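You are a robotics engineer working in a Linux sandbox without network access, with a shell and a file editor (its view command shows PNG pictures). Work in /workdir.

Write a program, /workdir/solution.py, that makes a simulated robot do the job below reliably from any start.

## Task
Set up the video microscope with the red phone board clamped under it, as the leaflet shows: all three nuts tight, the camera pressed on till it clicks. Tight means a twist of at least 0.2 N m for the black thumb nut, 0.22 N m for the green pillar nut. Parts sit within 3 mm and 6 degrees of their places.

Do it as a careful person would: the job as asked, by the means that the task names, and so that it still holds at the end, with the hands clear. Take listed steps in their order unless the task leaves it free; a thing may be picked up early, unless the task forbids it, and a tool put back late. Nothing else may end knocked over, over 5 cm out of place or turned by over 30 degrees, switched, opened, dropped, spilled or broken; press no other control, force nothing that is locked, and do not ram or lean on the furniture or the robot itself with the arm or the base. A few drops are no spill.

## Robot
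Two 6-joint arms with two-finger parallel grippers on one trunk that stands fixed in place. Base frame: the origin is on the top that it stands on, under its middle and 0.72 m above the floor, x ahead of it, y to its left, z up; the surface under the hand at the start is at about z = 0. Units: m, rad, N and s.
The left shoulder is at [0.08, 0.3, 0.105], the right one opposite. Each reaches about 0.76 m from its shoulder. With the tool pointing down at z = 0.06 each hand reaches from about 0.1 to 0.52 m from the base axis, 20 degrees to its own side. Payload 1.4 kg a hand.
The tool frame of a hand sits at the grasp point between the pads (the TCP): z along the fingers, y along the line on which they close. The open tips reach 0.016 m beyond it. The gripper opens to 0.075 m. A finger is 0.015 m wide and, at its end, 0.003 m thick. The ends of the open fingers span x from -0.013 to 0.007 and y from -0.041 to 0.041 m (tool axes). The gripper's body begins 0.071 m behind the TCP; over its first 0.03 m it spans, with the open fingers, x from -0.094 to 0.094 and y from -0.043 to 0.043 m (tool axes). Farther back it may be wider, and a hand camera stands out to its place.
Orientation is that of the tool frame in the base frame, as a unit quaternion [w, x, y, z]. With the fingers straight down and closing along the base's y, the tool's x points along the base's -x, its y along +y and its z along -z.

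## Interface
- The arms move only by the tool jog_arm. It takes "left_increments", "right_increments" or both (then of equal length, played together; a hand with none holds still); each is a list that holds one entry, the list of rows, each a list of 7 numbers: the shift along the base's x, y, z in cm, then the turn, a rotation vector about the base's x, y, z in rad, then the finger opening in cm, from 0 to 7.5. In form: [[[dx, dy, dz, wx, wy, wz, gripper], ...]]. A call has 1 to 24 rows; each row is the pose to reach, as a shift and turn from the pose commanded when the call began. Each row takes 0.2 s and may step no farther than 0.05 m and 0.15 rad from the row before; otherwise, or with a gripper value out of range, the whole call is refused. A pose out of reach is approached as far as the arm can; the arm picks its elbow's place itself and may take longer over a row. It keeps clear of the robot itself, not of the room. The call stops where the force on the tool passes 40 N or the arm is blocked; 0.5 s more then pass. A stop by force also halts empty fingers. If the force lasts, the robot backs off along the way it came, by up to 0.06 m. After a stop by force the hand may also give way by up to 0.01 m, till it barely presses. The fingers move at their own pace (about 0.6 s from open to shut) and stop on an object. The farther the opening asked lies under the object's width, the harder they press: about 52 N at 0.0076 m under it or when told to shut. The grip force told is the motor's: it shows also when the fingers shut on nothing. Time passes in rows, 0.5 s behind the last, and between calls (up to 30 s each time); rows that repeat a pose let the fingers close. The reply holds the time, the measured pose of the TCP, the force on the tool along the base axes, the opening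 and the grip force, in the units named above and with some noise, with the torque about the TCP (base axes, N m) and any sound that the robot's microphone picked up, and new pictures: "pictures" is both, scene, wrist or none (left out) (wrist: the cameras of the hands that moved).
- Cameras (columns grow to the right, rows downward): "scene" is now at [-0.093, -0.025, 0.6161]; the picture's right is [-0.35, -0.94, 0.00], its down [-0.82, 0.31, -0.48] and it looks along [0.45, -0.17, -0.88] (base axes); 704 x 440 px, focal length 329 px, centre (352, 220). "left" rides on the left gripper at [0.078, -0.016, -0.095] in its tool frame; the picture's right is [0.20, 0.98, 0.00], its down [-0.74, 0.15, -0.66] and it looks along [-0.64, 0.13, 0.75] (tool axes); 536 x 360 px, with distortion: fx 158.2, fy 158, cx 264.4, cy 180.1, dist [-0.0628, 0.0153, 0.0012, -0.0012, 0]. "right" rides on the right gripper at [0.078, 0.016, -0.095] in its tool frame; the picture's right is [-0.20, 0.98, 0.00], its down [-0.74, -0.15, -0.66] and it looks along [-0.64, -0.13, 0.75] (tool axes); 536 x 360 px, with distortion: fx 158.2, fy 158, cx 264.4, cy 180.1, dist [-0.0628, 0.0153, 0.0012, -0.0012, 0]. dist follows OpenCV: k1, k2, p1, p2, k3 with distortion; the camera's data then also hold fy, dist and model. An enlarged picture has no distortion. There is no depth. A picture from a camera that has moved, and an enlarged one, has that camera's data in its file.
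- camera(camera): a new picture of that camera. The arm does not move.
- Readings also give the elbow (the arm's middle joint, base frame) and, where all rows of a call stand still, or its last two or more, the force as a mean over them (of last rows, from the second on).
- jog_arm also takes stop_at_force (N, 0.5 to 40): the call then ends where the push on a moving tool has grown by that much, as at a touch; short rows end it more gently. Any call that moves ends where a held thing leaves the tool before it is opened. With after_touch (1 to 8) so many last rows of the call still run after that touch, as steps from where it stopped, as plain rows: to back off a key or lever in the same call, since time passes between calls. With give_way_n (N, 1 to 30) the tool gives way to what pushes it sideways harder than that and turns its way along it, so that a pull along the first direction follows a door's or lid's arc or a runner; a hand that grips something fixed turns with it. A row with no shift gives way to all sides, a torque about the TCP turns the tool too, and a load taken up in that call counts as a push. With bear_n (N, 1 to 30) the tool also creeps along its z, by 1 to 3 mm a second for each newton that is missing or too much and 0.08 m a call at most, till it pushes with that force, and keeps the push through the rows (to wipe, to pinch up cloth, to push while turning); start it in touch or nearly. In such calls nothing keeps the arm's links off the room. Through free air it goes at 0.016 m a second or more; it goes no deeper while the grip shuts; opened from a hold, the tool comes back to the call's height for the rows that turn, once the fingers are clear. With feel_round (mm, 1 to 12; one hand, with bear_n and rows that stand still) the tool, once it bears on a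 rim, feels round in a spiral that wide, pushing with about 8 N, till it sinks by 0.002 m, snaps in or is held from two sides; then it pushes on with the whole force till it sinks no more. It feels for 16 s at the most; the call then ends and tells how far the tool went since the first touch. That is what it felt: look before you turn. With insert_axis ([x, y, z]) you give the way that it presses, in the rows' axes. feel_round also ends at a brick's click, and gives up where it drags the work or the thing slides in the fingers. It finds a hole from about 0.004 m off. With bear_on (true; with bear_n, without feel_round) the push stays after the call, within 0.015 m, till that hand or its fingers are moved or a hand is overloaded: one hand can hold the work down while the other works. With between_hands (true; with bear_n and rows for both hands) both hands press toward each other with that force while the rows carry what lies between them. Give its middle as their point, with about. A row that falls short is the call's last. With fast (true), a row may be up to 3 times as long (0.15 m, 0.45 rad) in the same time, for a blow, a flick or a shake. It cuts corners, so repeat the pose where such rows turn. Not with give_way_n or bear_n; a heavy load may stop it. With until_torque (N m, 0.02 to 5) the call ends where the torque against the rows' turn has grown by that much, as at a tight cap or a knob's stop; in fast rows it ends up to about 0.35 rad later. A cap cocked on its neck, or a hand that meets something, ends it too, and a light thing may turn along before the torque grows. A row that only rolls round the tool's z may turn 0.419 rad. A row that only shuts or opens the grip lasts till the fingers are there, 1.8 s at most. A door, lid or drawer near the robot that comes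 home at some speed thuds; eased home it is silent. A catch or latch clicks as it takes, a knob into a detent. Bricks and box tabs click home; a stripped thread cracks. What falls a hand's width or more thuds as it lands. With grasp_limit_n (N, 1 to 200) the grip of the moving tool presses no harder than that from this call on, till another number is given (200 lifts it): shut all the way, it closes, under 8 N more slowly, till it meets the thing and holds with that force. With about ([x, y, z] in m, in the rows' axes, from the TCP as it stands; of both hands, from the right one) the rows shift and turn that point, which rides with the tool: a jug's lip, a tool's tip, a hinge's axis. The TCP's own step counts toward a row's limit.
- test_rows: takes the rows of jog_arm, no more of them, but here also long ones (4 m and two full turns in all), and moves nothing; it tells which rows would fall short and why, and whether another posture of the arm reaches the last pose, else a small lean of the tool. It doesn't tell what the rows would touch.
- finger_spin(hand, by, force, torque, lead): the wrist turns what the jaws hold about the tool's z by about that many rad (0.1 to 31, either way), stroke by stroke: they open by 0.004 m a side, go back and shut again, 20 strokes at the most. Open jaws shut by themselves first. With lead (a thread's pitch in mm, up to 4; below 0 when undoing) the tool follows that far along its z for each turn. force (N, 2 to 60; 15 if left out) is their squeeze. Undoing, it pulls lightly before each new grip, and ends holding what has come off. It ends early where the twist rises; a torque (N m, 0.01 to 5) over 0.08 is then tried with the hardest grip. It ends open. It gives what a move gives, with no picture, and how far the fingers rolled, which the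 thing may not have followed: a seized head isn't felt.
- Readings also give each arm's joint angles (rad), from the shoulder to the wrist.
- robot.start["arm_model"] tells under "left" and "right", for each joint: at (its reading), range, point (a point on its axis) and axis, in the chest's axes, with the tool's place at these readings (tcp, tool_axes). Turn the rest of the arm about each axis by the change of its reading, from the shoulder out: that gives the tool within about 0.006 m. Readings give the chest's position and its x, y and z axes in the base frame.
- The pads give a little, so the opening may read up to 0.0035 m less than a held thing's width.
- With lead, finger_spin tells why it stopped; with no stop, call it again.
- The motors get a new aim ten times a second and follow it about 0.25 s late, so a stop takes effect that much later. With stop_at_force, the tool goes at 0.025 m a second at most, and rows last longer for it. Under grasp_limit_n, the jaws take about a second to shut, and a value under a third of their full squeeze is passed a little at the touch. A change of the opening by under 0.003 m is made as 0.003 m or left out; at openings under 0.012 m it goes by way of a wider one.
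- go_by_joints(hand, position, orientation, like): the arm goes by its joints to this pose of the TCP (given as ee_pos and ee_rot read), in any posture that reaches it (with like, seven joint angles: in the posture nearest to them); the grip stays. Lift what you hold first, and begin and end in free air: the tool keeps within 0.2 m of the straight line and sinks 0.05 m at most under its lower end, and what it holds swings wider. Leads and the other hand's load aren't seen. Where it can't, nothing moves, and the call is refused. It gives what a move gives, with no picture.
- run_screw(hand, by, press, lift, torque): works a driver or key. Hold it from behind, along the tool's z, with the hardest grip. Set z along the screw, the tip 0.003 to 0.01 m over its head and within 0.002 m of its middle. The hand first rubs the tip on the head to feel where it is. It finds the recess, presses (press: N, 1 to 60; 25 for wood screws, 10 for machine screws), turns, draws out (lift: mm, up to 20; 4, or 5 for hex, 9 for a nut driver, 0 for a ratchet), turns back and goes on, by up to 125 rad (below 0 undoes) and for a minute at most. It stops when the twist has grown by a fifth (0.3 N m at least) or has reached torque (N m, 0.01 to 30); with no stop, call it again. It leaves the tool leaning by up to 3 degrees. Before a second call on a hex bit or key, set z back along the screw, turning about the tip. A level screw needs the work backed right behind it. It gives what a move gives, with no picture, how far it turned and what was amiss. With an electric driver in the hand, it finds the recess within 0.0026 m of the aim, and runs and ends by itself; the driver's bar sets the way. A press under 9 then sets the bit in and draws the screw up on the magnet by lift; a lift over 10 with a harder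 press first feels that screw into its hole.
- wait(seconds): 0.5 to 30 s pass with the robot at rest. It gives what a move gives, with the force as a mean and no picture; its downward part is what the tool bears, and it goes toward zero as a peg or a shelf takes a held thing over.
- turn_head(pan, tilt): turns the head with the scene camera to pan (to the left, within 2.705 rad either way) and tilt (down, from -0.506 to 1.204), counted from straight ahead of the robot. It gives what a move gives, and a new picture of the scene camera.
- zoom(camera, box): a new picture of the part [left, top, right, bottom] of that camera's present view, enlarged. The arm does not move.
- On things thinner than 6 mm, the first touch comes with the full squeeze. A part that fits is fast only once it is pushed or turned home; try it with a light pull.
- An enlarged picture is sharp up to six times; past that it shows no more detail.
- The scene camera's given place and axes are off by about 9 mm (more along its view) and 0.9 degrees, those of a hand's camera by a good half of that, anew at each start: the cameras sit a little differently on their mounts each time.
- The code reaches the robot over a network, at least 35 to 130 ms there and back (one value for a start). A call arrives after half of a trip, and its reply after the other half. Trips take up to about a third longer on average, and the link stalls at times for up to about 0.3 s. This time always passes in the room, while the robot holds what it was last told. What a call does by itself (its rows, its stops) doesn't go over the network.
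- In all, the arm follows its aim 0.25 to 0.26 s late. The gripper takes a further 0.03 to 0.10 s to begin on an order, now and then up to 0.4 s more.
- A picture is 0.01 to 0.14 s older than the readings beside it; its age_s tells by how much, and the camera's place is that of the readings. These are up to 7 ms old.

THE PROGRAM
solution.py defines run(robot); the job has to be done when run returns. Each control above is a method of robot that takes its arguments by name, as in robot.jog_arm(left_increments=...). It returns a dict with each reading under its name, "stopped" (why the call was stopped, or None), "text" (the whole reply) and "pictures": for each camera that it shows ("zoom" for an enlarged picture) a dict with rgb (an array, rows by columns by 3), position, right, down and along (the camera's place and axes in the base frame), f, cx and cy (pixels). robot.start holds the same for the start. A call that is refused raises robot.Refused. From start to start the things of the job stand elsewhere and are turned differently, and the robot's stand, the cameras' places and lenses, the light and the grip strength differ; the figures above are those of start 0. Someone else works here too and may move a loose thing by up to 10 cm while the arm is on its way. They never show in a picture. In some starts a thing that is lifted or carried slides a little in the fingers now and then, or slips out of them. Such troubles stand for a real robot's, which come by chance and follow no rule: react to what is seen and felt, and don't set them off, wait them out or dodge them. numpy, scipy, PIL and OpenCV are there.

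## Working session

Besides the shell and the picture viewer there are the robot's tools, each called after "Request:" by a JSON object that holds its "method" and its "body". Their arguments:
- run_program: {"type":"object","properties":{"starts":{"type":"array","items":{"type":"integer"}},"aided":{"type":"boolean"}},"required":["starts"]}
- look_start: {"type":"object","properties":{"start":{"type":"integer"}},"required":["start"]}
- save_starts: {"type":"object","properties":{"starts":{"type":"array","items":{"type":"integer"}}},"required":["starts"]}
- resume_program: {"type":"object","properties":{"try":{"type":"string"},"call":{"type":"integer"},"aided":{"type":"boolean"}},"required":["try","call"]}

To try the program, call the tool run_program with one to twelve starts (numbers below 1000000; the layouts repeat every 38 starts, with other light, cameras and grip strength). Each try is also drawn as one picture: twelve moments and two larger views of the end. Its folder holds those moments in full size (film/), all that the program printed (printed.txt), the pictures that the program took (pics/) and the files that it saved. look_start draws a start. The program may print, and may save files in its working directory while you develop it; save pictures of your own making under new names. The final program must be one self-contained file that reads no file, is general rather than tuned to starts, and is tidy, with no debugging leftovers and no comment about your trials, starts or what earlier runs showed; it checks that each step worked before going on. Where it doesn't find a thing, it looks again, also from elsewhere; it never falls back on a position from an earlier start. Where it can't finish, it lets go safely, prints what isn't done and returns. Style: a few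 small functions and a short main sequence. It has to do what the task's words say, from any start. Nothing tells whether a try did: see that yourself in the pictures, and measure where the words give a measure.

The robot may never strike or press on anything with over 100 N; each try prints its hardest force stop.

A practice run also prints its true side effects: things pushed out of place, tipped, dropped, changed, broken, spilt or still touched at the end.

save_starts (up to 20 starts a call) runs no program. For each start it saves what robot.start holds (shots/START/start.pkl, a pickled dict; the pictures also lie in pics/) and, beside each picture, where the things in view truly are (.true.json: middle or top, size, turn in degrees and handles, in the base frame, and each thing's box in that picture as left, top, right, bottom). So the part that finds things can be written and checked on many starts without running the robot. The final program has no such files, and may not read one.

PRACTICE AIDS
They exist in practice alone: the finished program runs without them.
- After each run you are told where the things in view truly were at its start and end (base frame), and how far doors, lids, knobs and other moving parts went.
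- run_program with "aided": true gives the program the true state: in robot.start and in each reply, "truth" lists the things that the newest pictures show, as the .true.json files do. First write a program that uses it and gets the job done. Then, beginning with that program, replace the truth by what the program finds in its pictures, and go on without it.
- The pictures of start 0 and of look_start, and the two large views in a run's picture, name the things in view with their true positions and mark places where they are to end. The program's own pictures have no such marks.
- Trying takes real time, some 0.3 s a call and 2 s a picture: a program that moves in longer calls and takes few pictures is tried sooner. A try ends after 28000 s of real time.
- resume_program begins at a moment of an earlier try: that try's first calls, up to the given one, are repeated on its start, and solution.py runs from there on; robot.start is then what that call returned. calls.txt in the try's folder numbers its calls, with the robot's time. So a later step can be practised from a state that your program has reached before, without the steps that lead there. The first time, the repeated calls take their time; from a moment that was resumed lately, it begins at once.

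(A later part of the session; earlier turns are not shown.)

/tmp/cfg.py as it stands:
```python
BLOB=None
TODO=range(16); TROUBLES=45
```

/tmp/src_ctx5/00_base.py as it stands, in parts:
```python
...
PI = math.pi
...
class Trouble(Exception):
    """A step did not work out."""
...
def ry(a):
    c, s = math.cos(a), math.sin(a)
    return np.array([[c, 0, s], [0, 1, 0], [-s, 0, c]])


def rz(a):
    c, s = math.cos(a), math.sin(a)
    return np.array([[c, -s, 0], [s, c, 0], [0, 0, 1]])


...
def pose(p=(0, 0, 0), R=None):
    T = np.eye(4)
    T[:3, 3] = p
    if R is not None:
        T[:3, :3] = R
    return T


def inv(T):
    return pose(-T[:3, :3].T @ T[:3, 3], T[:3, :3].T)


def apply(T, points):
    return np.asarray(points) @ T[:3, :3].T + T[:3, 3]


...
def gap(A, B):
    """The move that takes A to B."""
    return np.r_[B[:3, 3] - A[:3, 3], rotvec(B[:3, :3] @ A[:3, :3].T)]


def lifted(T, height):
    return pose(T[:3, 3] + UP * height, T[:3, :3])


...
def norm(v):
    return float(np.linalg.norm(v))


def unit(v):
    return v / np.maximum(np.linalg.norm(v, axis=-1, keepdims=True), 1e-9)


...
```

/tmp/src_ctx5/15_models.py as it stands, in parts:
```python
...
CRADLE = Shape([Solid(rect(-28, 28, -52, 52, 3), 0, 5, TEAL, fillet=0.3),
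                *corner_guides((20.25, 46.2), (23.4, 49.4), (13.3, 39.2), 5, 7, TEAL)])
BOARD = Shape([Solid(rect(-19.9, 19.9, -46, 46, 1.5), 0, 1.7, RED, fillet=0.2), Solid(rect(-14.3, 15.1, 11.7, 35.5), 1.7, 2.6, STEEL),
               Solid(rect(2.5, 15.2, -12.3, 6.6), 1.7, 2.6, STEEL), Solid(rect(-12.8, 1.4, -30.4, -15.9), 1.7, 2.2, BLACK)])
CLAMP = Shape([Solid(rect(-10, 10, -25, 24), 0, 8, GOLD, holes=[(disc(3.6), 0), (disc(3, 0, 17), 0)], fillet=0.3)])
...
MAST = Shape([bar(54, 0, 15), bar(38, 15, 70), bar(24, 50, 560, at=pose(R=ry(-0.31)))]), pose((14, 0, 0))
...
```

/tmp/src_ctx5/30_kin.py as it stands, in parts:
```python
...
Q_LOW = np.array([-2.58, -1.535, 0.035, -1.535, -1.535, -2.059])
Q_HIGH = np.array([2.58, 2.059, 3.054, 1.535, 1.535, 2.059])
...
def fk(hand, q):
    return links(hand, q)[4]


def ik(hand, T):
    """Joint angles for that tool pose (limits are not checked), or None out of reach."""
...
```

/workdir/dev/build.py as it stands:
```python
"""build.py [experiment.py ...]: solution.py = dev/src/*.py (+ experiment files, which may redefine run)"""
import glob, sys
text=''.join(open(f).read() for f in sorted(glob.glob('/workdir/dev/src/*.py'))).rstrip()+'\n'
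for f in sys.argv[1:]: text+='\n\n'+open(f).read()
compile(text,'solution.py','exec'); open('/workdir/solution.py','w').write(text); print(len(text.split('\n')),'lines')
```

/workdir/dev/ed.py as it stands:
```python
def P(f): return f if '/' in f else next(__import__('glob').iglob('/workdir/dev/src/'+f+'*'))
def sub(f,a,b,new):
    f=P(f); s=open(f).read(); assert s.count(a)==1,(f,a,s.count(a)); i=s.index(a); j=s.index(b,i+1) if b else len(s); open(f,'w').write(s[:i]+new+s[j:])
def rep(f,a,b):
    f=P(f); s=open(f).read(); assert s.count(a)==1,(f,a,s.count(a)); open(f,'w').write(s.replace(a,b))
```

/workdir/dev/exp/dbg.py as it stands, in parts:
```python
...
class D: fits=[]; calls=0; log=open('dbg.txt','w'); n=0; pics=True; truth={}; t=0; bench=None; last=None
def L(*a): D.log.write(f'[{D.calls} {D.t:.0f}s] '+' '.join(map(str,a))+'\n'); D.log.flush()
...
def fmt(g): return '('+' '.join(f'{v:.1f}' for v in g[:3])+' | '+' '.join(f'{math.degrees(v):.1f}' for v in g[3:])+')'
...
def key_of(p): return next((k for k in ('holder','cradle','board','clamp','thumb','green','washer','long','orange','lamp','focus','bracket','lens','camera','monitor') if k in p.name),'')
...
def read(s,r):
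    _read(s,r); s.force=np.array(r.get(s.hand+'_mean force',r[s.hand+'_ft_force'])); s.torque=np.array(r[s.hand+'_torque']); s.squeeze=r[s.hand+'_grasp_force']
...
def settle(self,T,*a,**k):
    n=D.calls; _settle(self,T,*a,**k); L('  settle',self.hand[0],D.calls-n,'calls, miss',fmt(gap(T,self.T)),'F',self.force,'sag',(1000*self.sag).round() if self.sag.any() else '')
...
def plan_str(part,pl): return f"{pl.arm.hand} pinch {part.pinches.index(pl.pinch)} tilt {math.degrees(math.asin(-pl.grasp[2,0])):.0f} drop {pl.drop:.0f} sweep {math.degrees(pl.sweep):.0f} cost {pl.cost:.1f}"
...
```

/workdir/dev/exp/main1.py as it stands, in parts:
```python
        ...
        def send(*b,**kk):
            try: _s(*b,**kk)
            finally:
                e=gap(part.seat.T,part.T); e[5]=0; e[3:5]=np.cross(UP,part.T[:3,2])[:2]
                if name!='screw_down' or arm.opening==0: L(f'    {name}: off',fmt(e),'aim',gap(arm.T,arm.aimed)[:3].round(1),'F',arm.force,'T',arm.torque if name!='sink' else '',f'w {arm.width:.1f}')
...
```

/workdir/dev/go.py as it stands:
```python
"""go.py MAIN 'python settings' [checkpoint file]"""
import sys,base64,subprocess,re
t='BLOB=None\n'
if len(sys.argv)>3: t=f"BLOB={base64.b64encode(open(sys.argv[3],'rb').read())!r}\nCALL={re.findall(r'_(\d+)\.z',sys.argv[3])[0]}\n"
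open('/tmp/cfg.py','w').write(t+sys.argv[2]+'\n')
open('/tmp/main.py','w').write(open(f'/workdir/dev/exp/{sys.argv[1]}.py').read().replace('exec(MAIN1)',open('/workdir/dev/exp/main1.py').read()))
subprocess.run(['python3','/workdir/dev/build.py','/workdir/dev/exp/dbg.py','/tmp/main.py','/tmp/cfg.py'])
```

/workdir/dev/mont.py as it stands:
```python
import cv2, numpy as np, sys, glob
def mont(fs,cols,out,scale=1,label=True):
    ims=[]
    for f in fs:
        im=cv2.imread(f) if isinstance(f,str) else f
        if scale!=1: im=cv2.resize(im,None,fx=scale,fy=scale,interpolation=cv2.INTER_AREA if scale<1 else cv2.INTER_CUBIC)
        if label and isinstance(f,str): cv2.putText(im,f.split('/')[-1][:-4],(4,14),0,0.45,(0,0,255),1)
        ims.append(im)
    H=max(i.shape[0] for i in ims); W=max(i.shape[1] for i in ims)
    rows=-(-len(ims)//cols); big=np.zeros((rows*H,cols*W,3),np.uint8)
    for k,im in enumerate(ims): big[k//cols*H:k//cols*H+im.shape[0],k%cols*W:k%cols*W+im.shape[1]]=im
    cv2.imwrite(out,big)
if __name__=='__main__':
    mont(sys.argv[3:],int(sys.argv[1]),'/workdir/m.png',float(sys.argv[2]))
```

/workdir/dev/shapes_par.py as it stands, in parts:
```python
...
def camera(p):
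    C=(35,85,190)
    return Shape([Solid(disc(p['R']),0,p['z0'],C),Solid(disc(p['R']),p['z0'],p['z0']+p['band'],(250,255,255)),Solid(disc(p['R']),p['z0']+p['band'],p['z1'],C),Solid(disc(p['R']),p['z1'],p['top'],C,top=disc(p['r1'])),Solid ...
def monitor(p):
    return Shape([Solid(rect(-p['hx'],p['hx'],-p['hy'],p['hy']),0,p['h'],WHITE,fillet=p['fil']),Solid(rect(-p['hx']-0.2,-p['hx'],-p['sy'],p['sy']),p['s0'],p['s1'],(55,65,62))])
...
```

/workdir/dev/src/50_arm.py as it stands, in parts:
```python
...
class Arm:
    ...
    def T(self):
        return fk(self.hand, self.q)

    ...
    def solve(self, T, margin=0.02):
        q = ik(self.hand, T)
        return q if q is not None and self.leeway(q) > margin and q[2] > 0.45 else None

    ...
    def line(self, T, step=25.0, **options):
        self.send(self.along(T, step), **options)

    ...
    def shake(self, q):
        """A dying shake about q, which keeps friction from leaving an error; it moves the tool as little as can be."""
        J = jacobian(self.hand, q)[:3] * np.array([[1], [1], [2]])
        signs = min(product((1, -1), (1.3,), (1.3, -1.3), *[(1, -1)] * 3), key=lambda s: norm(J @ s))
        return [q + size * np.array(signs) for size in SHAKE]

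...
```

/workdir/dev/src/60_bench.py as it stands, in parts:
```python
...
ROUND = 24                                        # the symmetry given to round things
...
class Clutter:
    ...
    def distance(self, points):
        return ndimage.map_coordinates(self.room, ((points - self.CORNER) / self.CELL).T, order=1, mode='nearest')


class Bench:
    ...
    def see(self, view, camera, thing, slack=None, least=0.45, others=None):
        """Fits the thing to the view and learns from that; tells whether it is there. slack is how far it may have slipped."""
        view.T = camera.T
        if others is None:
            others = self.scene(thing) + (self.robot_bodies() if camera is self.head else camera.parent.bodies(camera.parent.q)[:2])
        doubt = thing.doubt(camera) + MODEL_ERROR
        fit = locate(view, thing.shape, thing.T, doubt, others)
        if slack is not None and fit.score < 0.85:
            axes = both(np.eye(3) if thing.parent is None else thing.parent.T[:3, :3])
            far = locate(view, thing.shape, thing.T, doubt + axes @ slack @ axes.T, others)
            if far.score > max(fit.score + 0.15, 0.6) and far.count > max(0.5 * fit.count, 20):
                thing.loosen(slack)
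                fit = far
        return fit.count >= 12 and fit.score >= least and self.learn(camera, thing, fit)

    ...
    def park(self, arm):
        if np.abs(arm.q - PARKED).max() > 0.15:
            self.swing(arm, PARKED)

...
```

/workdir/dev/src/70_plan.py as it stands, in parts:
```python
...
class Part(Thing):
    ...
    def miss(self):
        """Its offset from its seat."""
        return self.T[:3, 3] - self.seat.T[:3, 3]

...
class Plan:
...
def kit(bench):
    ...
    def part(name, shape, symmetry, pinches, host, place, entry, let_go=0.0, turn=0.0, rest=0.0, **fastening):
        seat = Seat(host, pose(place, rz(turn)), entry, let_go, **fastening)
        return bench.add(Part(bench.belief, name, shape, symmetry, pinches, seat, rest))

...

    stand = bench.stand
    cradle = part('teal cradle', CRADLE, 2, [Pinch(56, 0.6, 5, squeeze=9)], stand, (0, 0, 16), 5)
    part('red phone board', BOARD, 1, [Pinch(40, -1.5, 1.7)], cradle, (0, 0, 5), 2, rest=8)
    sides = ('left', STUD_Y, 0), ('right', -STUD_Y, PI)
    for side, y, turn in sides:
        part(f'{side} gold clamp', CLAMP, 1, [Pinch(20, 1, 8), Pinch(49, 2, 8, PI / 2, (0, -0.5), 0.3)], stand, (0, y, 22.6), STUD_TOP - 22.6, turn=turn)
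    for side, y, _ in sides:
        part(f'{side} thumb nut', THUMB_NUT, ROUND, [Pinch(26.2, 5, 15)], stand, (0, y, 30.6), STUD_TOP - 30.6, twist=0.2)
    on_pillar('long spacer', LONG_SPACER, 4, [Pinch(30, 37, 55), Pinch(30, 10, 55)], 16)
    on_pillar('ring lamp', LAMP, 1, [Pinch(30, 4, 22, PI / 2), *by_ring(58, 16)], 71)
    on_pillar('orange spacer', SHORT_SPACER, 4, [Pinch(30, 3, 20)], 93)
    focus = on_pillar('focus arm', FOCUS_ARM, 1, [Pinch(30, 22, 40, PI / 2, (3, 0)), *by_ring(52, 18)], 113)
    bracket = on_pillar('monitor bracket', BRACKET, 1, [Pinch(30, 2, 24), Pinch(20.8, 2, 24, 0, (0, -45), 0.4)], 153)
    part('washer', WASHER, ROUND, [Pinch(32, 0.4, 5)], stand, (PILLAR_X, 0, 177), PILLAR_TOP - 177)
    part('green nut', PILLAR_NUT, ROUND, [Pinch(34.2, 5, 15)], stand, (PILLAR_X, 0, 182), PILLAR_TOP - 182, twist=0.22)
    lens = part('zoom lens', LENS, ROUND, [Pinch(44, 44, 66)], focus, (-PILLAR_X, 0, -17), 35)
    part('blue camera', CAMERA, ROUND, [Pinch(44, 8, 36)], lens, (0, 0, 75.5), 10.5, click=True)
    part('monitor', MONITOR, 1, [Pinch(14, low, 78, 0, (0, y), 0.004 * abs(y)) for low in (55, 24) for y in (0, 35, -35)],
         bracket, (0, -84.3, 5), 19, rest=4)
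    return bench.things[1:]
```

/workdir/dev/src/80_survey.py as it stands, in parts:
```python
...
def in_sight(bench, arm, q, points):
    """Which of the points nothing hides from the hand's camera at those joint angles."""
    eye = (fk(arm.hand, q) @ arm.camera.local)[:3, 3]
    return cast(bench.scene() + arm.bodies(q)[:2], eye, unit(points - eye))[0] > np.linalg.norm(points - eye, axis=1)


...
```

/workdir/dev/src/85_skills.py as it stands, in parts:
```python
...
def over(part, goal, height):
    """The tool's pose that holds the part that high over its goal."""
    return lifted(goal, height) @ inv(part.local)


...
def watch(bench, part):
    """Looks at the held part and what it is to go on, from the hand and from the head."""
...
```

```bash
cd /workdir; grep -E 'see#[0-9]+ . monitor:' runs/036_start0/dbg.txt | cut -c1-130 | sed -n '1,12p;24,40p'; python3 dev/mont.py 4 0.62 runs/036_start0/s0{523,524,527,528,569,570,571,572}.jpg
```

```text
[26 15s] see#12 s monitor: ok sc 1.00 n 248 moved (-0.0 0.1 0.1 | -0.0 -0.2 -0.0) sd (0.5 0.2 0.4 | 0.2 0.2 0.3) px/mm 1.2
[1277 2034s] see#523 l monitor: ok sc 0.88 n 176 moved (14.9 2.1 -2.4 | 0.3 0.2 -3.2) sd (12.3 12.3 2.7 | 0.4 0.7 11.5) px/mm 2.2
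[1280 2038s] see#524 l monitor: ok sc 0.54 n 165 moved (0.6 0.4 -1.2 | 0.2 -0.5 2.2) sd (2.0 2.3 1.6 | 0.3 0.5 1.2) px/mm 2.1
[1282 2040s] see#525 l monitor: ok sc 0.54 n 169 moved (3.7 -3.5 1.1 | 0.0 -0.3 2.5) sd (2.1 2.7 1.8 | 0.4 0.5 1.2) px/mm 2.0
[1289 2053s] see#526 l monitor: ok sc 0.63 n 77 moved (-6.9 -9.7 -1.5 | 0.9 -1.8 -3.0) sd (12.2 12.3 2.3 | 0.4 0.6 11.5) px/mm 2.3
[1292 2056s] see#527 l monitor: NO sc 0.22 n 53 moved (-4.5 3.6 0.3 | -0.1 0.3 2.6) sd (1.8 5.3 1.8 | 0.4 0.4 1.2) px/mm 2.3
[1303 2079s] see#528 l monitor: ok sc 0.87 n 174 moved (2.0 1.6 -5.3 | 0.8 0.2 -0.1) sd (3.0 2.7 2.8 | 0.4 0.6 1.3) px/mm 2.1
[1305 2082s] see#529 l monitor: ok sc 0.66 n 176 moved (0.2 0.3 0.8 | 0.1 0.0 0.1) sd (1.4 1.6 0.8 | 0.3 0.3 1.2) px/mm 2.0
[1311 2092s] see#530 l monitor: ok sc 0.88 n 163 moved (0.1 -0.3 -0.2 | 0.2 0.2 0.1) sd (1.0 2.2 1.1 | 1.6 0.7 0.5) px/mm 1.9
[1312 2092s] see#531 s monitor: ok sc 0.98 n 247 moved (-2.2 0.7 0.9 | -0.3 -0.7 0.1) sd (1.4 1.6 1.2 | 0.5 0.4 0.4) px/mm 2.5
[1315 2098s] see#535 l monitor: ok sc 0.89 n 172 moved (-0.2 -0.2 -2.4 | -0.2 0.2 -0.0) sd (0.5 1.6 0.8 | 1.2 0.4 0.4) px/mm 1.8
[1316 2098s] see#538 s monitor: ok sc 0.87 n 322 moved (-1.6 -1.9 -4.4 | 0.3 0.1 -0.7) sd (0.7 16.4 8.0 | 11.5 0.5 0.6) px/mm 2.8
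[1400 2181s] see#572 l monitor: NO sc 0.00 n 0 moved (-5.8 -0.0 -0.2 | -0.0 0.1 1.3) sd (2.0 2.4 1.6 | 0.3 0.4 1.2) px/mm 2.3
```

View /workdir/m.png

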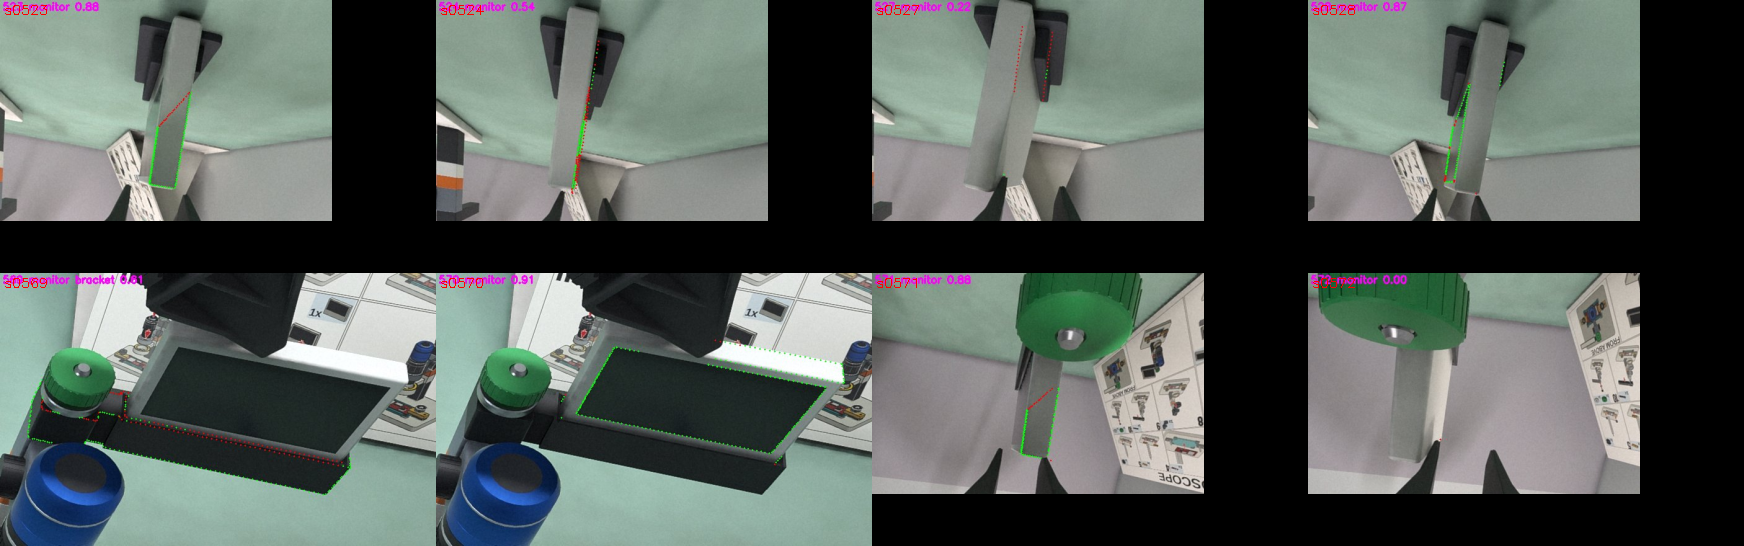

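```bash
cd /workdir
python3 - <<'EOF'
exec(open('/workdir/dev/ed.py').read())
rep('60',"camera.parent.bodies(camera.parent.q)[:2])","camera.parent.bodies(camera.parent.q)[:1])")
rep('80',"arm.bodies(q)[:2], eye","arm.bodies(q)[:1], eye")
rep('70',"STUD_TOP - 30.6, twist","STUD_TOP - 35.6, twist")
rep('70',"PILLAR_TOP - 182, twist","PILLAR_TOP - 187, twist")
EOF
cat > dev/exp/e37.py <<'EOF'
exec(MAIN1)
RNG=np.random.default_rng(int(time.time()*1000)%100000)
def robot_room(bench,arm,q,opening):
    balls=arm.balls(q,opening); other=bench.arms[arm is bench.arms[0]]
    bodies=[arm.bodies(q)[-1],arm.bodies(q)[-2],MAST,*other.bodies(other.reading)[2:]]
    return min((sh.distance(apply(inv(T),balls[6:,:3]))-balls[6:,3]).min() for sh,T in bodies)
def probe(bench):
    out=[]; robot=bench.robot.r
    for arm in bench.arms:
        bench.park(arm)
    for n in range(130):
        arm=bench.arms[n%2]
        for _ in range(3000):
            p=np.array([RNG.uniform(-40,300),RNG.uniform(-520,520),RNG.uniform(14,50)]); T=pose(p,rz(RNG.uniform(-PI,PI))@ry(PI-RNG.uniform(-0.5,0.85))); q=ik(arm.hand,T)
            if q is None or min((q-Q_LOW).min(),(Q_HIGH-q).min())<0.08: continue
            r=robot_room(bench,arm,q,arm.opening)
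            if not 35<r<50: continue
            g=np.zeros(3)
            for k in (0,1):
                q2=ik(arm.hand,pose(np.eye(3)[k]*3)@T); g[k]=0 if q2 is None else robot_room(bench,arm,q2,arm.opening)-r
            qs=[ik(arm.hand,pose(-unit(g)*4.5*k)@T) for k in range(15)]; up=ik(arm.hand,lifted(T,70))
            if up is None or any(x is None or min((x-Q_LOW).min(),(Q_HIGH-x).min())<0.02 for x in qs+[up]): continue
            way=[*np.linspace(arm.aim,up,10)[1:]]
            if min(robot_room(bench,arm,x,arm.opening) for x in way)>25 and robot_room(bench,arm,qs[-1],arm.opening)<0: break
        else: continue
        begin=fk(arm.hand,arm.aim); rows=[[*map(float,gap(begin,fk(arm.hand,x))*(.1,.1,.1,1,1,1)),arm.opening/10] for x in way+qs]
        try: text=robot.test_rows(**{arm.hand+'_increments':[rows]})['text']
        except Exception as e: text='ERR '+str(e)
        out.append((arm.hand,way+qs,text,arm.opening,bench.arms[1-n%2].reading)); D.calls+=1
    pickle.dump(out,open('probe.pkl','wb')); L('PROBED',len(out))
def pattern(v,n=19):
    ph=RNG.uniform(0,2*PI); k=np.arange(n)
    kind,R,d=v
    if kind=='ros': r=R*np.sin(k*PI/2*0.8); a=ph+k*0.29; z=-d+0*k
    if kind=='spi': r=R*(1-k/n); a=ph+k*1.1; z=-d+0*k
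    if kind=='out': r=R*(k+3)/(n+2); a=ph+k*1.1; z=-d+0*k
    if kind=='dab': r=R*np.sqrt((k//2+0.3)/(n/2)); a=ph+2.4*(k//2); z=np.where(k%2,-d,0.0)
    if kind=='zig': r=R*(-1.0)**k*(0.5+0.5*k/n); a=ph+k*0.37; z=-d+0*k
    return np.c_[r*np.cos(a),r*np.sin(a),z]
VARS=[('none',0,5),('ros',3,3),('ros',5,3),('ros',3,1),('spi',4,3),('out',4,2),('dab',3,6),('ros',5,6),('zig',5,3),('jnt',10,3)]
def attempt(part,goal,level,v):
    arm=part.parent; yaw=0.015*(part.symmetry<ROUND)
    at=lambda x,y,z,w=0: arm.solve(over(part,pose((x,y,0))@goal@pose(R=rz(w)),level+z),-0.05)
    rows=[at(0,0,2),at(0,0,0)]
    if v[0]=='jnt': q=at(0,0,-v[2]); rows+=[q+v[1]/1000*RNG.choice((-1,1),6)*RNG.uniform(0.6,1.3,6) for _ in range(19)]
    elif v[0]!='none': rows+=[at(*p,yaw*math.sin(0.9*k)) for k,p in enumerate(pattern(v))]
    else: rows+=[at(0,0,-2)]
    arm.send(rows+[at(0,0,-4),at(0,0,-5.5),at(0,0,-7)])
    return part.miss[2]-level
_lower=lower
def lower(bench,part,plan):
    arm=plan.arm; level=part.seat.entry; goal=part.seat.T@plan.seat_turn
    if part.shape is BOARD: return _lower(bench,part,plan)
    def find(goal):
        for k in range(8):
            arm.settle(over(part,goal,level+4),np.array([1.2,1.2,2.0])); h=attempt(part,goal,level,VARS[(1,2,6,7)[k%4]]); L('FIRST',part.name,k,f'{h:.1f}',part.miss[:2])
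            if h<-2.8: return True
    if not find(goal): raise Trouble('no way in')
    q=arm.solve(over(part,pose((*part.miss[:2],0))@goal,level-4),-0.05); arm.send(arm.shake(q)); goal=pose((*part.miss[:2],0))@goal; L('BIAS',part.name,plan_str(part,plan),part.miss)
    for m in ((1.0,2.0) if part.shape is CRADLE else (0.8,1.5,2.5) if part.shape is CLAMP else (0.8,1.5,2.5,1.5)):
        for v in VARS:
            arm.line(lifted(arm.T,level+5-part.miss[2]),3.0)
            a=RNG.uniform(0,2*PI); g=pose((m*math.cos(a),m*math.sin(a),0))@goal
            arm.settle(over(part,g,level+4),np.array([2,2,2.0])); h=attempt(part,g,level,v)
            L('TRIAL',key_of(part),*v,m,f'{h:.1f}',f'{norm(gap(goal,part.T)[:2]):.1f}',f'{arm.force[2]:.1f}')
        arm.line(lifted(arm.T,level+5-part.miss[2]),3.0); old=part.local; watch(bench,part); L('SLID',fmt(gap(old,part.local)))
        if find(part.seat.T@plan.seat_turn): q=arm.solve(over(part,pose((*part.miss[:2],0))@part.seat.T@plan.seat_turn,level-4),-0.05); arm.send(arm.shake(q)); goal=pose((*part.miss[:2],0))@part.seat.T@plan.seat_turn; L('BIAS',part.name,'',part.miss)
        else: raise Trouble('no way in')
    if part.seat.twist: raise RuntimeError('enough')
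    for h in np.arange(part.miss[2],-4,-5): attempt(part,goal,max(h,4),VARS[1]); L('DOWN',part.miss)
_cal=calibrate
def calibrate(bench): _cal(bench); probe(bench)
EOF
python3 dev/go.py e37 'TODO=[0,2,4]; TROUBLES=25; D.pics=False'
```

```text
2187 lines
```

Request:
{"method": "run_program", "body": {"starts": [11,12,13,14,15,16,17,18,19], "aided": true}}

```text
start 11: the program ran to its end; ended at 3025 s after 1298 calls; force stops 0; side effects: mi nut1 is still touched; picture: runs/037_start11/film.png
truly, at the start (base frame, m): teal board cradle middle [0.207, 0.214, 0.004], turned 144.0 degrees; red phone board middle [0.324, 0.224, 0.01], turned -106.0 degrees; gold board clamp middle [0.381, 0.349, 0.004], turned -84.0 degrees; gold board clamp middle [0.148, 0.021, 0.004], turned -178.0 degrees; long black spacer middle [0.402, -0.131, 0.028], turned -132.0 degrees; short orange spacer middle [0.279, 0.336, 0.01], turned -103.0 degrees; white ring lamp middle [0.602, 0.09, 0.011], turned 148.0 degrees; grey focus arm middle [0.144, -0.142, 0.02], turned -43.0 degrees; black zoom lens middle [0.462, -0.048, 0.043], turned 102.0 degrees; black monitor bracket middle [0.316, -0.4, 0.012], turned 19.0 degrees; thick silver washer middle [0.168, -0.275, 0.003], turned -156.0 degrees; small white monitor middle [0.499, 0.227, 0.043], turned -99.0 degrees; black thumb nut middle [0.577, 0.28, 0.008], turned -53.0 degrees; black thumb nut middle [0.431, 0.177, 0.008], turned 42.0 degrees; blue microscope camera middle [0.473, 0.043, 0.02], turned -94.0 degrees; green pillar nut middle [0.391, -0.232, 0.008], turned -174.0 degrees
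truly, at the end (base frame, m): teal board cradle middle [0.274, 0.018, 0.02], turned 91.0 degrees; red phone board middle [0.324, 0.224, 0.01], turned -106.0 degrees; gold board clamp middle [0.273, 0.084, 0.026], turned 91.0 degrees; gold board clamp middle [0.148, 0.021, 0.004], turned -178.0 degrees; long black spacer middle [0.402, -0.131, 0.028], turned -132.0 degrees; short orange spacer middle [0.279, 0.336, 0.01], turned -103.0 degrees; white ring lamp middle [0.602, 0.09, 0.011], turned 148.0 degrees; black zoom lens middle [0.462, -0.048, 0.043], turned 102.0 degrees; small white monitor middle [0.499, 0.227, 0.043], turned -99.0 degrees; black thumb nut middle [0.273, 0.085, 0.044], turned -113.0 degrees; blue microscope camera middle [0.473, 0.043, 0.02], turned -94.0 degrees; green pillar nut middle [0.391, -0.232, 0.008], turned -174.0 degrees; microscope base middle [0.299, 0.019, 0.099], turned -89.0 degrees; phone board rest middle [0.324, 0.224, 0.004], turned -106.0 degrees; white collar middle [0.33, 0.445, 0.005], turned -90.0 degrees; blue press pad middle [0.253, 0.457, 0.003], turned -92.0 degrees
", line 2179, in lower
    if part.seat.twist: raise RuntimeError('enough')
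                        ^^^^^^^^^^^^^^^^^^^^^^^^^^^^
RuntimeError: enough

start 12: the program ran to its end; ended at 116 s after 186 calls; force stops 0; side effects: none; picture: runs/037_start12/film.png
truly, at the start (base frame, m): teal board cradle middle [0.664, 0.112, 0.004], turned 5.0 degrees; red phone board middle [0.294, 0.223, 0.01], turned -114.0 degrees; gold board clamp middle [0.363, 0.276, 0.004], turned 104.0 degrees; gold board clamp middle [0.556, 0.224, 0.004], turned 95.0 degrees; long black spacer middle [0.185, 0.219, 0.028], turned 127.0 degrees; short orange spacer middle [0.223, 0.314, 0.01], turned 16.0 degrees; white ring lamp middle [0.478, 0.065, 0.011], turned -153.0 degrees; grey focus arm middle [0.237, -0.177, 0.02], turned 61.0 degrees; black zoom lens middle [0.422, -0.238, 0.043], turned 103.0 degrees; black monitor bracket middle [0.271, -0.278, 0.012], turned 2.0 degrees; thick silver washer middle [0.437, -0.059, 0.003], turned 17.0 degrees; small white monitor middle [0.469, 0.22, 0.043], turned -109.0 degrees; black thumb nut middle [0.093, 0.011, 0.008], turned 119.0 degrees; black thumb nut middle [0.119, 0.108, 0.008], turned 158.0 degrees; blue microscope camera middle [0.364, -0.402, 0.02], turned 117.0 degrees; green pillar nut middle [0.578, -0.017, 0.008], turned 115.0 degrees
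truly, at the end (base frame, m): teal board cradle middle [0.664, 0.112, 0.004], turned 5.0 degrees; red phone board middle [0.294, 0.223, 0.01], turned -114.0 degrees; gold board clamp middle [0.363, 0.276, 0.004], turned 104.0 degrees; gold board clamp middle [0.556, 0.224, 0.004], turned 95.0 degrees; long black spacer middle [0.185, 0.219, 0.028], turned 127.0 degrees; short orange spacer middle [0.223, 0.314, 0.01], turned 16.0 degrees; white ring lamp middle [0.478, 0.065, 0.011], turned -153.0 degrees; grey focus arm middle [0.237, -0.177, 0.02], turned 61.0 degrees; black zoom lens middle [0.422, -0.238, 0.043], turned 103.0 degrees; black monitor bracket middle [0.271, -0.278, 0.012], turned 2.0 degrees; thick silver washer middle [0.437, -0.059, 0.003], turned 17.0 degrees; small white monitor middle [0.469, 0.22, 0.043], turned -109.0 degrees; black thumb nut middle [0.093, 0.011, 0.008], turned 119.0 degrees; black thumb nut middle [0.119, 0.108, 0.008], turned 158.0 degrees; blue microscope camera middle [0.364, -0.402, 0.02], turned 117.0 degrees; green pillar nut middle [0.578, -0.017, 0.008], turned 115.0 degrees
897, in install
    raise Trouble(f'the {part.name} could not be put in its place')
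<run_path>.Trouble: the teal cradle could not be put in its place

start 13: the program ran to its end; ended at 1279 s after 640 calls; force stops 0; side effects: mi nut1 is still touched; picture: runs/037_start13/film.png
truly, at the start (base frame, m): teal board cradle middle [0.562, 0.25, 0.004], turned 49.0 degrees; red phone board middle [0.338, 0.088, 0.01], turned -59.0 degrees; gold board clamp middle [0.457, 0.038, 0.004], turned 168.0 degrees; gold board clamp middle [0.486, 0.15, 0.004], turned 79.0 degrees; long black spacer middle [0.27, 0.203, 0.028], turned -8.0 degrees; short orange spacer middle [0.56, -0.056, 0.01], turned 0.0 degrees; white ring lamp middle [0.254, -0.274, 0.011], turned 126.0 degrees; grey focus arm middle [0.357, -0.391, 0.02], turned -90.0 degrees; black zoom lens middle [0.098, -0.148, 0.043], turned 4.0 degrees; black monitor bracket middle [0.201, -0.453, 0.012], turned 178.0 degrees; thick silver washer middle [0.442, -0.107, 0.003], turned -14.0 degrees; small white monitor middle [0.571, 0.051, 0.043], turned -55.0 degrees; black thumb nut middle [0.488, 0.092, 0.008], turned 83.0 degrees; black thumb nut middle [0.199, 0.252, 0.008], turned 9.0 degrees; blue microscope camera middle [0.432, -0.308, 0.02], turned -1.0 degrees; green pillar nut middle [0.426, -0.207, 0.008], turned 1.0 degrees
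truly, at the end (base frame, m): teal board cradle middle [0.277, -0.085, 0.02], turned -90.0 degrees; red phone board middle [0.338, 0.088, 0.01], turned -59.0 degrees; gold board clamp middle [0.277, -0.019, 0.026], turned 90.0 degrees; short orange spacer middle [0.56, -0.056, 0.01], turned 0.0 degrees; white ring lamp middle [0.254, -0.274, 0.011], turned 126.0 degrees; grey focus arm middle [0.357, -0.391, 0.02], turned -90.0 degrees; black zoom lens middle [0.098, -0.148, 0.043], turned 4.0 degrees; black monitor bracket middle [0.201, -0.453, 0.012], turned 178.0 degrees; thick silver washer middle [0.442, -0.107, 0.003], turned -14.0 degrees; small white monitor middle [0.571, 0.051, 0.043], turned -55.0 degrees; black thumb nut middle [0.277, -0.019, 0.046], turned -113.0 degrees; green pillar nut middle [0.426, -0.207, 0.008], turned 1.0 degrees; microscope base middle [0.302, -0.085, 0.099], turned -90.0 degrees; monitor rest middle [0.571, 0.051, 0.009], turned -55.0 degrees; white collar middle [0.33, 0.345, 0.005], turned -90.0 degrees; blue press pad middle [0.253, 0.357, 0.003], turned -92.0 degrees
", line 2179, in lower
    if part.seat.twist: raise RuntimeError('enough')
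                        ^^^^^^^^^^^^^^^^^^^^^^^^^^^^
RuntimeError: enough

start 14: the program ran to its end; ended at 1298 s after 626 calls; force stops 0; side effects: mi nut1 is still touched; picture: runs/037_start14/film.png
truly, at the start (base frame, m): teal board cradle middle [0.159, 0.075, 0.004], turned 179.0 degrees; red phone board middle [0.379, 0.111, 0.01], turned -95.0 degrees; gold board clamp middle [0.421, 0.225, 0.004], turned 46.0 degrees; gold board clamp middle [0.144, 0.16, 0.004], turned 150.0 degrees; long black spacer middle [0.476, -0.205, 0.028], turned 154.0 degrees; short orange spacer middle [0.538, 0.073, 0.01], turned 109.0 degrees; white ring lamp middle [0.461, -0.094, 0.011], turned -23.0 degrees; grey focus arm middle [0.129, -0.055, 0.02], turned 14.0 degrees; black zoom lens middle [0.307, -0.298, 0.043], turned -103.0 degrees; black monitor bracket middle [0.288, -0.421, 0.012], turned -157.0 degrees; thick silver washer middle [0.098, -0.169, 0.003], turned 66.0 degrees; small white monitor middle [0.449, 0.127, 0.043], turned -92.0 degrees; black thumb nut middle [0.594, 0.036, 0.008], turned -158.0 degrees; black thumb nut middle [0.424, 0.009, 0.008], turned -160.0 degrees; blue microscope camera middle [0.392, -0.275, 0.02], turned 23.0 degrees; green pillar nut middle [0.32, -0.222, 0.008], turned 148.0 degrees
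truly, at the end (base frame, m): teal board cradle middle [0.276, -0.084, 0.02], turned -90.0 degrees; red phone board middle [0.379, 0.111, 0.01], turned -95.0 degrees; gold board clamp middle [0.421, 0.225, 0.004], turned 46.0 degrees; gold board clamp middle [0.276, -0.019, 0.026], turned 90.0 degrees; long black spacer middle [0.476, -0.205, 0.028], turned 154.0 degrees; short orange spacer middle [0.538, 0.073, 0.01], turned 109.0 degrees; white ring lamp middle [0.461, -0.094, 0.011], turned -23.0 degrees; grey focus arm middle [0.129, -0.055, 0.02], turned 14.0 degrees; black zoom lens middle [0.307, -0.298, 0.043], turned -103.0 degrees; black monitor bracket middle [0.288, -0.421, 0.012], turned -157.0 degrees; thick silver washer middle [0.098, -0.169, 0.003], turned 66.0 degrees; small white monitor middle [0.449, 0.127, 0.043], turned -92.0 degrees; black thumb nut middle [0.594, 0.036, 0.008], turned -158.0 degrees; black thumb nut middle [0.276, -0.018, 0.044], turned -112.0 degrees; blue microscope camera middle [0.392, -0.275, 0.02], turned 23.0 degrees; green pillar nut middle [0.32, -0.222, 0.008], turned 148.0 degrees
", line 2179, in lower
    if part.seat.twist: raise RuntimeError('enough')
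                        ^^^^^^^^^^^^^^^^^^^^^^^^^^^^
RuntimeError: enough

start 15: the program ran to its end; ended at 1216 s after 604 calls; force stops 0; side effects: mi nut1 is still touched; picture: runs/037_start15/film.png
truly, at the start (base frame, m): teal board cradle middle [0.246, 0.273, 0.004], turned -91.0 degrees; red phone board middle [0.335, 0.206, 0.01], turned -82.0 degrees; gold board clamp middle [0.589, 0.228, 0.004], turned -178.0 degrees; gold board clamp middle [0.122, 0.035, 0.004], turned -8.0 degrees; long black spacer middle [0.543, 0.129, 0.028], turned -33.0 degrees; short orange spacer middle [0.541, 0.36, 0.01], turned 8.0 degrees; white ring lamp middle [0.193, -0.384, 0.011], turned -54.0 degrees; grey focus arm middle [0.35, -0.2, 0.02], turned -124.0 degrees; black zoom lens middle [0.467, -0.018, 0.043], turned -127.0 degrees; black monitor bracket middle [0.341, -0.352, 0.012], turned 97.0 degrees; thick silver washer middle [0.182, -0.121, 0.003], turned -19.0 degrees; small white monitor middle [0.45, 0.139, 0.043], turned -93.0 degrees; black thumb nut middle [0.506, 0.19, 0.008], turned 174.0 degrees; black thumb nut middle [0.402, 0.215, 0.008], turned 114.0 degrees; blue microscope camera middle [0.488, -0.128, 0.02], turned 156.0 degrees; green pillar nut middle [0.069, -0.141, 0.008], turned -19.0 degrees
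truly, at the end (base frame, m): teal board cradle middle [0.278, 0.015, 0.02], turned -90.0 degrees; red phone board middle [0.335, 0.206, 0.01], turned -82.0 degrees; gold board clamp middle [0.122, 0.035, 0.004], turned -8.0 degrees; grey focus arm middle [0.35, -0.2, 0.02], turned -124.0 degrees; black zoom lens middle [0.467, -0.018, 0.043], turned -127.0 degrees; black monitor bracket middle [0.341, -0.352, 0.012], turned 97.0 degrees; thick silver washer middle [0.182, -0.121, 0.003], turned -19.0 degrees; small white monitor middle [0.45, 0.139, 0.043], turned -93.0 degrees; black thumb nut middle [0.277, 0.082, 0.044], turned 22.0 degrees; blue microscope camera middle [0.488, -0.128, 0.02], turned 156.0 degrees; green pillar nut middle [0.069, -0.141, 0.008], turned -19.0 degrees; microscope base middle [0.302, 0.016, 0.099], turned -90.0 degrees; monitor rest middle [0.45, 0.139, 0.009], turned -93.0 degrees; blue press pad middle [0.253, 0.457, 0.003], turned -92.0 degrees; white collar middle [0.33, 0.505, 0.005], turned -90.0 degrees; red thumb nut middle [0.39, 0.51, 0.008], turned -90.0 degrees
", line 2179, in lower
    if part.seat.twist: raise RuntimeError('enough')
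                        ^^^^^^^^^^^^^^^^^^^^^^^^^^^^
RuntimeError: enough

start 16: the program ran to its end; ended at 1338 s after 676 calls; force stops 0; side effects: mi nut1 is still touched; picture: runs/037_start16/film.png
truly, at the start (base frame, m): teal board cradle middle [0.147, 0.107, 0.004], turned -127.0 degrees; red phone board middle [0.38, 0.283, 0.01], turned -94.0 degrees; gold board clamp middle [0.268, 0.28, 0.004], turned 142.0 degrees; gold board clamp middle [0.174, 0.455, 0.004], turned 5.0 degrees; long black spacer middle [0.177, 0.318, 0.028], turned -179.0 degrees; short orange spacer middle [0.546, 0.197, 0.01], turned -7.0 degrees; white ring lamp middle [0.317, -0.094, 0.011], turned 134.0 degrees; grey focus arm middle [0.468, -0.236, 0.02], turned -91.0 degrees; black zoom lens middle [0.442, 0.161, 0.043], turned 146.0 degrees; black monitor bracket middle [0.264, -0.25, 0.012], turned 175.0 degrees; thick silver washer middle [0.522, 0.125, 0.003], turned 13.0 degrees; small white monitor middle [0.468, 0.321, 0.043], turned -75.0 degrees; black thumb nut middle [0.277, 0.376, 0.008], turned -18.0 degrees; black thumb nut middle [0.361, 0.384, 0.008], turned 48.0 degrees; blue microscope camera middle [0.184, -0.049, 0.02], turned -105.0 degrees; green pillar nut middle [0.488, 0.047, 0.008], turned 1.0 degrees
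truly, at the end (base frame, m): teal board cradle middle [0.269, 0.106, 0.02], turned -85.0 degrees; red phone board middle [0.38, 0.283, 0.01], turned -94.0 degrees; gold board clamp middle [0.263, 0.172, 0.026], turned 96.0 degrees; long black spacer middle [0.177, 0.318, 0.028], turned -179.0 degrees; short orange spacer middle [0.546, 0.197, 0.01], turned -7.0 degrees; white ring lamp middle [0.317, -0.094, 0.011], turned 134.0 degrees; grey focus arm middle [0.468, -0.236, 0.02], turned -91.0 degrees; black zoom lens middle [0.442, 0.161, 0.043], turned 146.0 degrees; black monitor bracket middle [0.264, -0.25, 0.012], turned 175.0 degrees; small white monitor middle [0.468, 0.321, 0.043], turned -75.0 degrees; black thumb nut middle [0.277, 0.376, 0.008], turned -18.0 degrees; black thumb nut middle [0.262, 0.172, 0.044], turned 87.0 degrees; blue microscope camera middle [0.184, -0.049, 0.02], turned -105.0 degrees; green pillar nut middle [0.488, 0.047, 0.008], turned 1.0 degrees; microscope base middle [0.293, 0.109, 0.099], turned -85.0 degrees; monitor rest middle [0.468, 0.321, 0.009], turned -75.0 degrees
", line 2179, in lower
    if part.seat.twist: raise RuntimeError('enough')
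                        ^^^^^^^^^^^^^^^^^^^^^^^^^^^^
RuntimeError: enough

start 17: the program ran to its end; ended at 1470 s after 717 calls; force stops 0; side effects: mi nut1 is still touched; picture: runs/037_start17/film.png
truly, at the start (base frame, m): teal board cradle middle [0.261, 0.11, 0.004], turned -91.0 degrees; red phone board middle [0.393, 0.115, 0.01], turned -110.0 degrees; gold board clamp middle [0.15, 0.008, 0.004], turned 28.0 degrees; gold board clamp middle [0.108, 0.118, 0.004], turned 64.0 degrees; long black spacer middle [0.166, -0.147, 0.028], turned 24.0 degrees; short orange spacer middle [0.218, 0.254, 0.01], turned 42.0 degrees; white ring lamp middle [0.255, -0.265, 0.011], turned -81.0 degrees; grey focus arm middle [0.444, -0.147, 0.02], turned 17.0 degrees; black zoom lens middle [0.313, -0.514, 0.043], turned 136.0 degrees; black monitor bracket middle [0.22, -0.433, 0.012], turned -8.0 degrees; thick silver washer middle [0.476, 0.047, 0.003], turned -2.0 degrees; small white monitor middle [0.597, 0.041, 0.043], turned -118.0 degrees; black thumb nut middle [0.572, 0.165, 0.008], turned 54.0 degrees; black thumb nut middle [0.455, -0.016, 0.008], turned -19.0 degrees; blue microscope camera middle [0.481, -0.283, 0.02], turned -169.0 degrees; green pillar nut middle [0.34, -0.398, 0.008], turned -53.0 degrees
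truly, at the end (base frame, m): teal board cradle middle [0.276, -0.086, 0.02], turned -90.0 degrees; red phone board middle [0.393, 0.115, 0.01], turned -110.0 degrees; gold board clamp middle [0.15, 0.008, 0.004], turned 28.0 degrees; gold board clamp middle [0.276, -0.019, 0.026], turned 91.0 degrees; long black spacer middle [0.166, -0.147, 0.028], turned 24.0 degrees; white ring lamp middle [0.255, -0.265, 0.011], turned -81.0 degrees; grey focus arm middle [0.444, -0.147, 0.02], turned 17.0 degrees; black monitor bracket middle [0.22, -0.433, 0.012], turned -8.0 degrees; thick silver washer middle [0.476, 0.047, 0.003], turned -2.0 degrees; small white monitor middle [0.597, 0.041, 0.043], turned -118.0 degrees; black thumb nut middle [0.276, -0.019, 0.044], turned -66.0 degrees; blue microscope camera middle [0.481, -0.283, 0.02], turned -169.0 degrees; green pillar nut middle [0.34, -0.398, 0.008], turned -53.0 degrees; microscope base middle [0.301, -0.085, 0.099], turned -90.0 degrees; monitor rest middle [0.597, 0.041, 0.009], turned -118.0 degrees; white collar middle [0.33, 0.345, 0.005], turned -90.0 degrees
", line 2179, in lower
    if part.seat.twist: raise RuntimeError('enough')
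                        ^^^^^^^^^^^^^^^^^^^^^^^^^^^^
RuntimeError: enough

start 18: the program ran to its end; ended at 1498 s after 732 calls; force stops 0; side effects: mi nut0 is still touched; picture: runs/037_start18/film.png
truly, at the start (base frame, m): teal board cradle middle [0.188, 0.101, 0.004], turned 101.0 degrees; red phone board middle [0.292, 0.091, 0.01], turned -108.0 degrees; gold board clamp middle [0.36, 0.244, 0.004], turned -169.0 degrees; gold board clamp middle [0.517, 0.136, 0.004], turned 51.0 degrees; long black spacer middle [0.083, 0.131, 0.028], turned 53.0 degrees; short orange spacer middle [0.301, 0.192, 0.01], turned 28.0 degrees; white ring lamp middle [0.326, -0.251, 0.011], turned -90.0 degrees; grey focus arm middle [0.31, -0.339, 0.02], turned -96.0 degrees; black zoom lens middle [0.467, -0.184, 0.043], turned 158.0 degrees; black monitor bracket middle [0.207, -0.408, 0.012], turned 1.0 degrees; thick silver washer middle [0.411, 0.063, 0.003], turned 44.0 degrees; small white monitor middle [0.577, -0.005, 0.043], turned -90.0 degrees; black thumb nut middle [0.545, 0.218, 0.008], turned 112.0 degrees; black thumb nut middle [0.492, -0.003, 0.008], turned 174.0 degrees; blue microscope camera middle [0.219, -0.478, 0.02], turned -81.0 degrees; green pillar nut middle [0.451, -0.063, 0.008], turned 125.0 degrees
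truly, at the end (base frame, m): teal board cradle middle [0.277, -0.085, 0.02], turned 90.0 degrees; red phone board middle [0.292, 0.091, 0.01], turned -108.0 degrees; gold board clamp middle [0.276, -0.02, 0.026], turned 89.0 degrees; long black spacer middle [0.083, 0.131, 0.028], turned 53.0 degrees; white ring lamp middle [0.326, -0.251, 0.011], turned -90.0 degrees; grey focus arm middle [0.31, -0.339, 0.02], turned -96.0 degrees; black zoom lens middle [0.467, -0.184, 0.043], turned 158.0 degrees; thick silver washer middle [0.411, 0.063, 0.003], turned 44.0 degrees; small white monitor middle [0.577, -0.005, 0.043], turned -90.0 degrees; black thumb nut middle [0.276, -0.019, 0.044], turned 67.0 degrees; black thumb nut middle [0.492, -0.003, 0.008], turned 174.0 degrees; green pillar nut middle [0.451, -0.063, 0.008], turned 125.0 degrees; microscope base middle [0.302, -0.085, 0.099], turned -90.0 degrees; monitor rest middle [0.577, -0.005, 0.009], turned -90.0 degrees; white collar middle [0.33, 0.345, 0.005], turned -90.0 degrees; blue press pad middle [0.253, 0.357, 0.003], turned -92.0 degrees
", line 2179, in lower
    if part.seat.twist: raise RuntimeError('enough')
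                        ^^^^^^^^^^^^^^^^^^^^^^^^^^^^
RuntimeError: enough

start 19: the program ran to its end; ended at 1663 s after 787 calls; force stops 0; side effects: mi nut0 is still touched; picture: runs/037_start19/film.png
truly, at the start (base frame, m): teal board cradle middle [0.204, 0.346, 0.004], turned -108.0 degrees; red phone board middle [0.327, 0.306, 0.01], turned -72.0 degrees; gold board clamp middle [0.128, 0.464, 0.004], turned 102.0 degrees; gold board clamp middle [0.435, 0.244, 0.004], turned -21.0 degrees; long black spacer middle [0.531, 0.062, 0.028], turned 6.0 degrees; short orange spacer middle [0.456, 0.187, 0.01], turned 122.0 degrees; white ring lamp middle [0.364, -0.105, 0.011], turned -164.0 degrees; grey focus arm middle [0.373, -0.341, 0.02], turned 53.0 degrees; black zoom lens middle [0.564, 0.2, 0.043], turned 162.0 degrees; black monitor bracket middle [0.223, -0.156, 0.012], turned 39.0 degrees; thick silver washer middle [0.175, 0.06, 0.003], turned 152.0 degrees; small white monitor middle [0.474, 0.386, 0.043], turned -98.0 degrees; black thumb nut middle [0.268, 0.45, 0.008], turned 70.0 degrees; black thumb nut middle [0.558, 0.3, 0.008], turned 41.0 degrees; blue microscope camera middle [0.459, 0.085, 0.02], turned 30.0 degrees; green pillar nut middle [0.256, -0.285, 0.008], turned 96.0 degrees
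truly, at the end (base frame, m): teal board cradle middle [0.255, 0.093, 0.02], turned 103.0 degrees; red phone board middle [0.327, 0.306, 0.01], turned -72.0 degrees; gold board clamp middle [0.128, 0.464, 0.004], turned 102.0 degrees; gold board clamp middle [0.241, 0.157, 0.026], turned 103.0 degrees; long black spacer middle [0.531, 0.062, 0.028], turned 6.0 degrees; short orange spacer middle [0.456, 0.187, 0.01], turned 122.0 degrees; white ring lamp middle [0.364, -0.105, 0.011], turned -164.0 degrees; black zoom lens middle [0.564, 0.2, 0.043], turned 162.0 degrees; black monitor bracket middle [0.223, -0.156, 0.012], turned 39.0 degrees; thick silver washer middle [0.175, 0.06, 0.003], turned 152.0 degrees; small white monitor middle [0.474, 0.386, 0.043], turned -98.0 degrees; black thumb nut middle [0.275, 0.181, 0.045], turned -112.0 degrees; black thumb nut middle [0.558, 0.3, 0.008], turned 41.0 degrees; blue microscope camera middle [0.459, 0.085, 0.02], turned 30.0 degrees; microscope base middle [0.28, 0.099, 0.099], turned -77.0 degrees; monitor rest middle [0.474, 0.386, 0.009], turned -98.0 degrees
", line 2179, in lower
    if part.seat.twist: raise RuntimeError('enough')
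                        ^^^^^^^^^^^^^^^^^^^^^^^^^^^^
RuntimeError: enough
```

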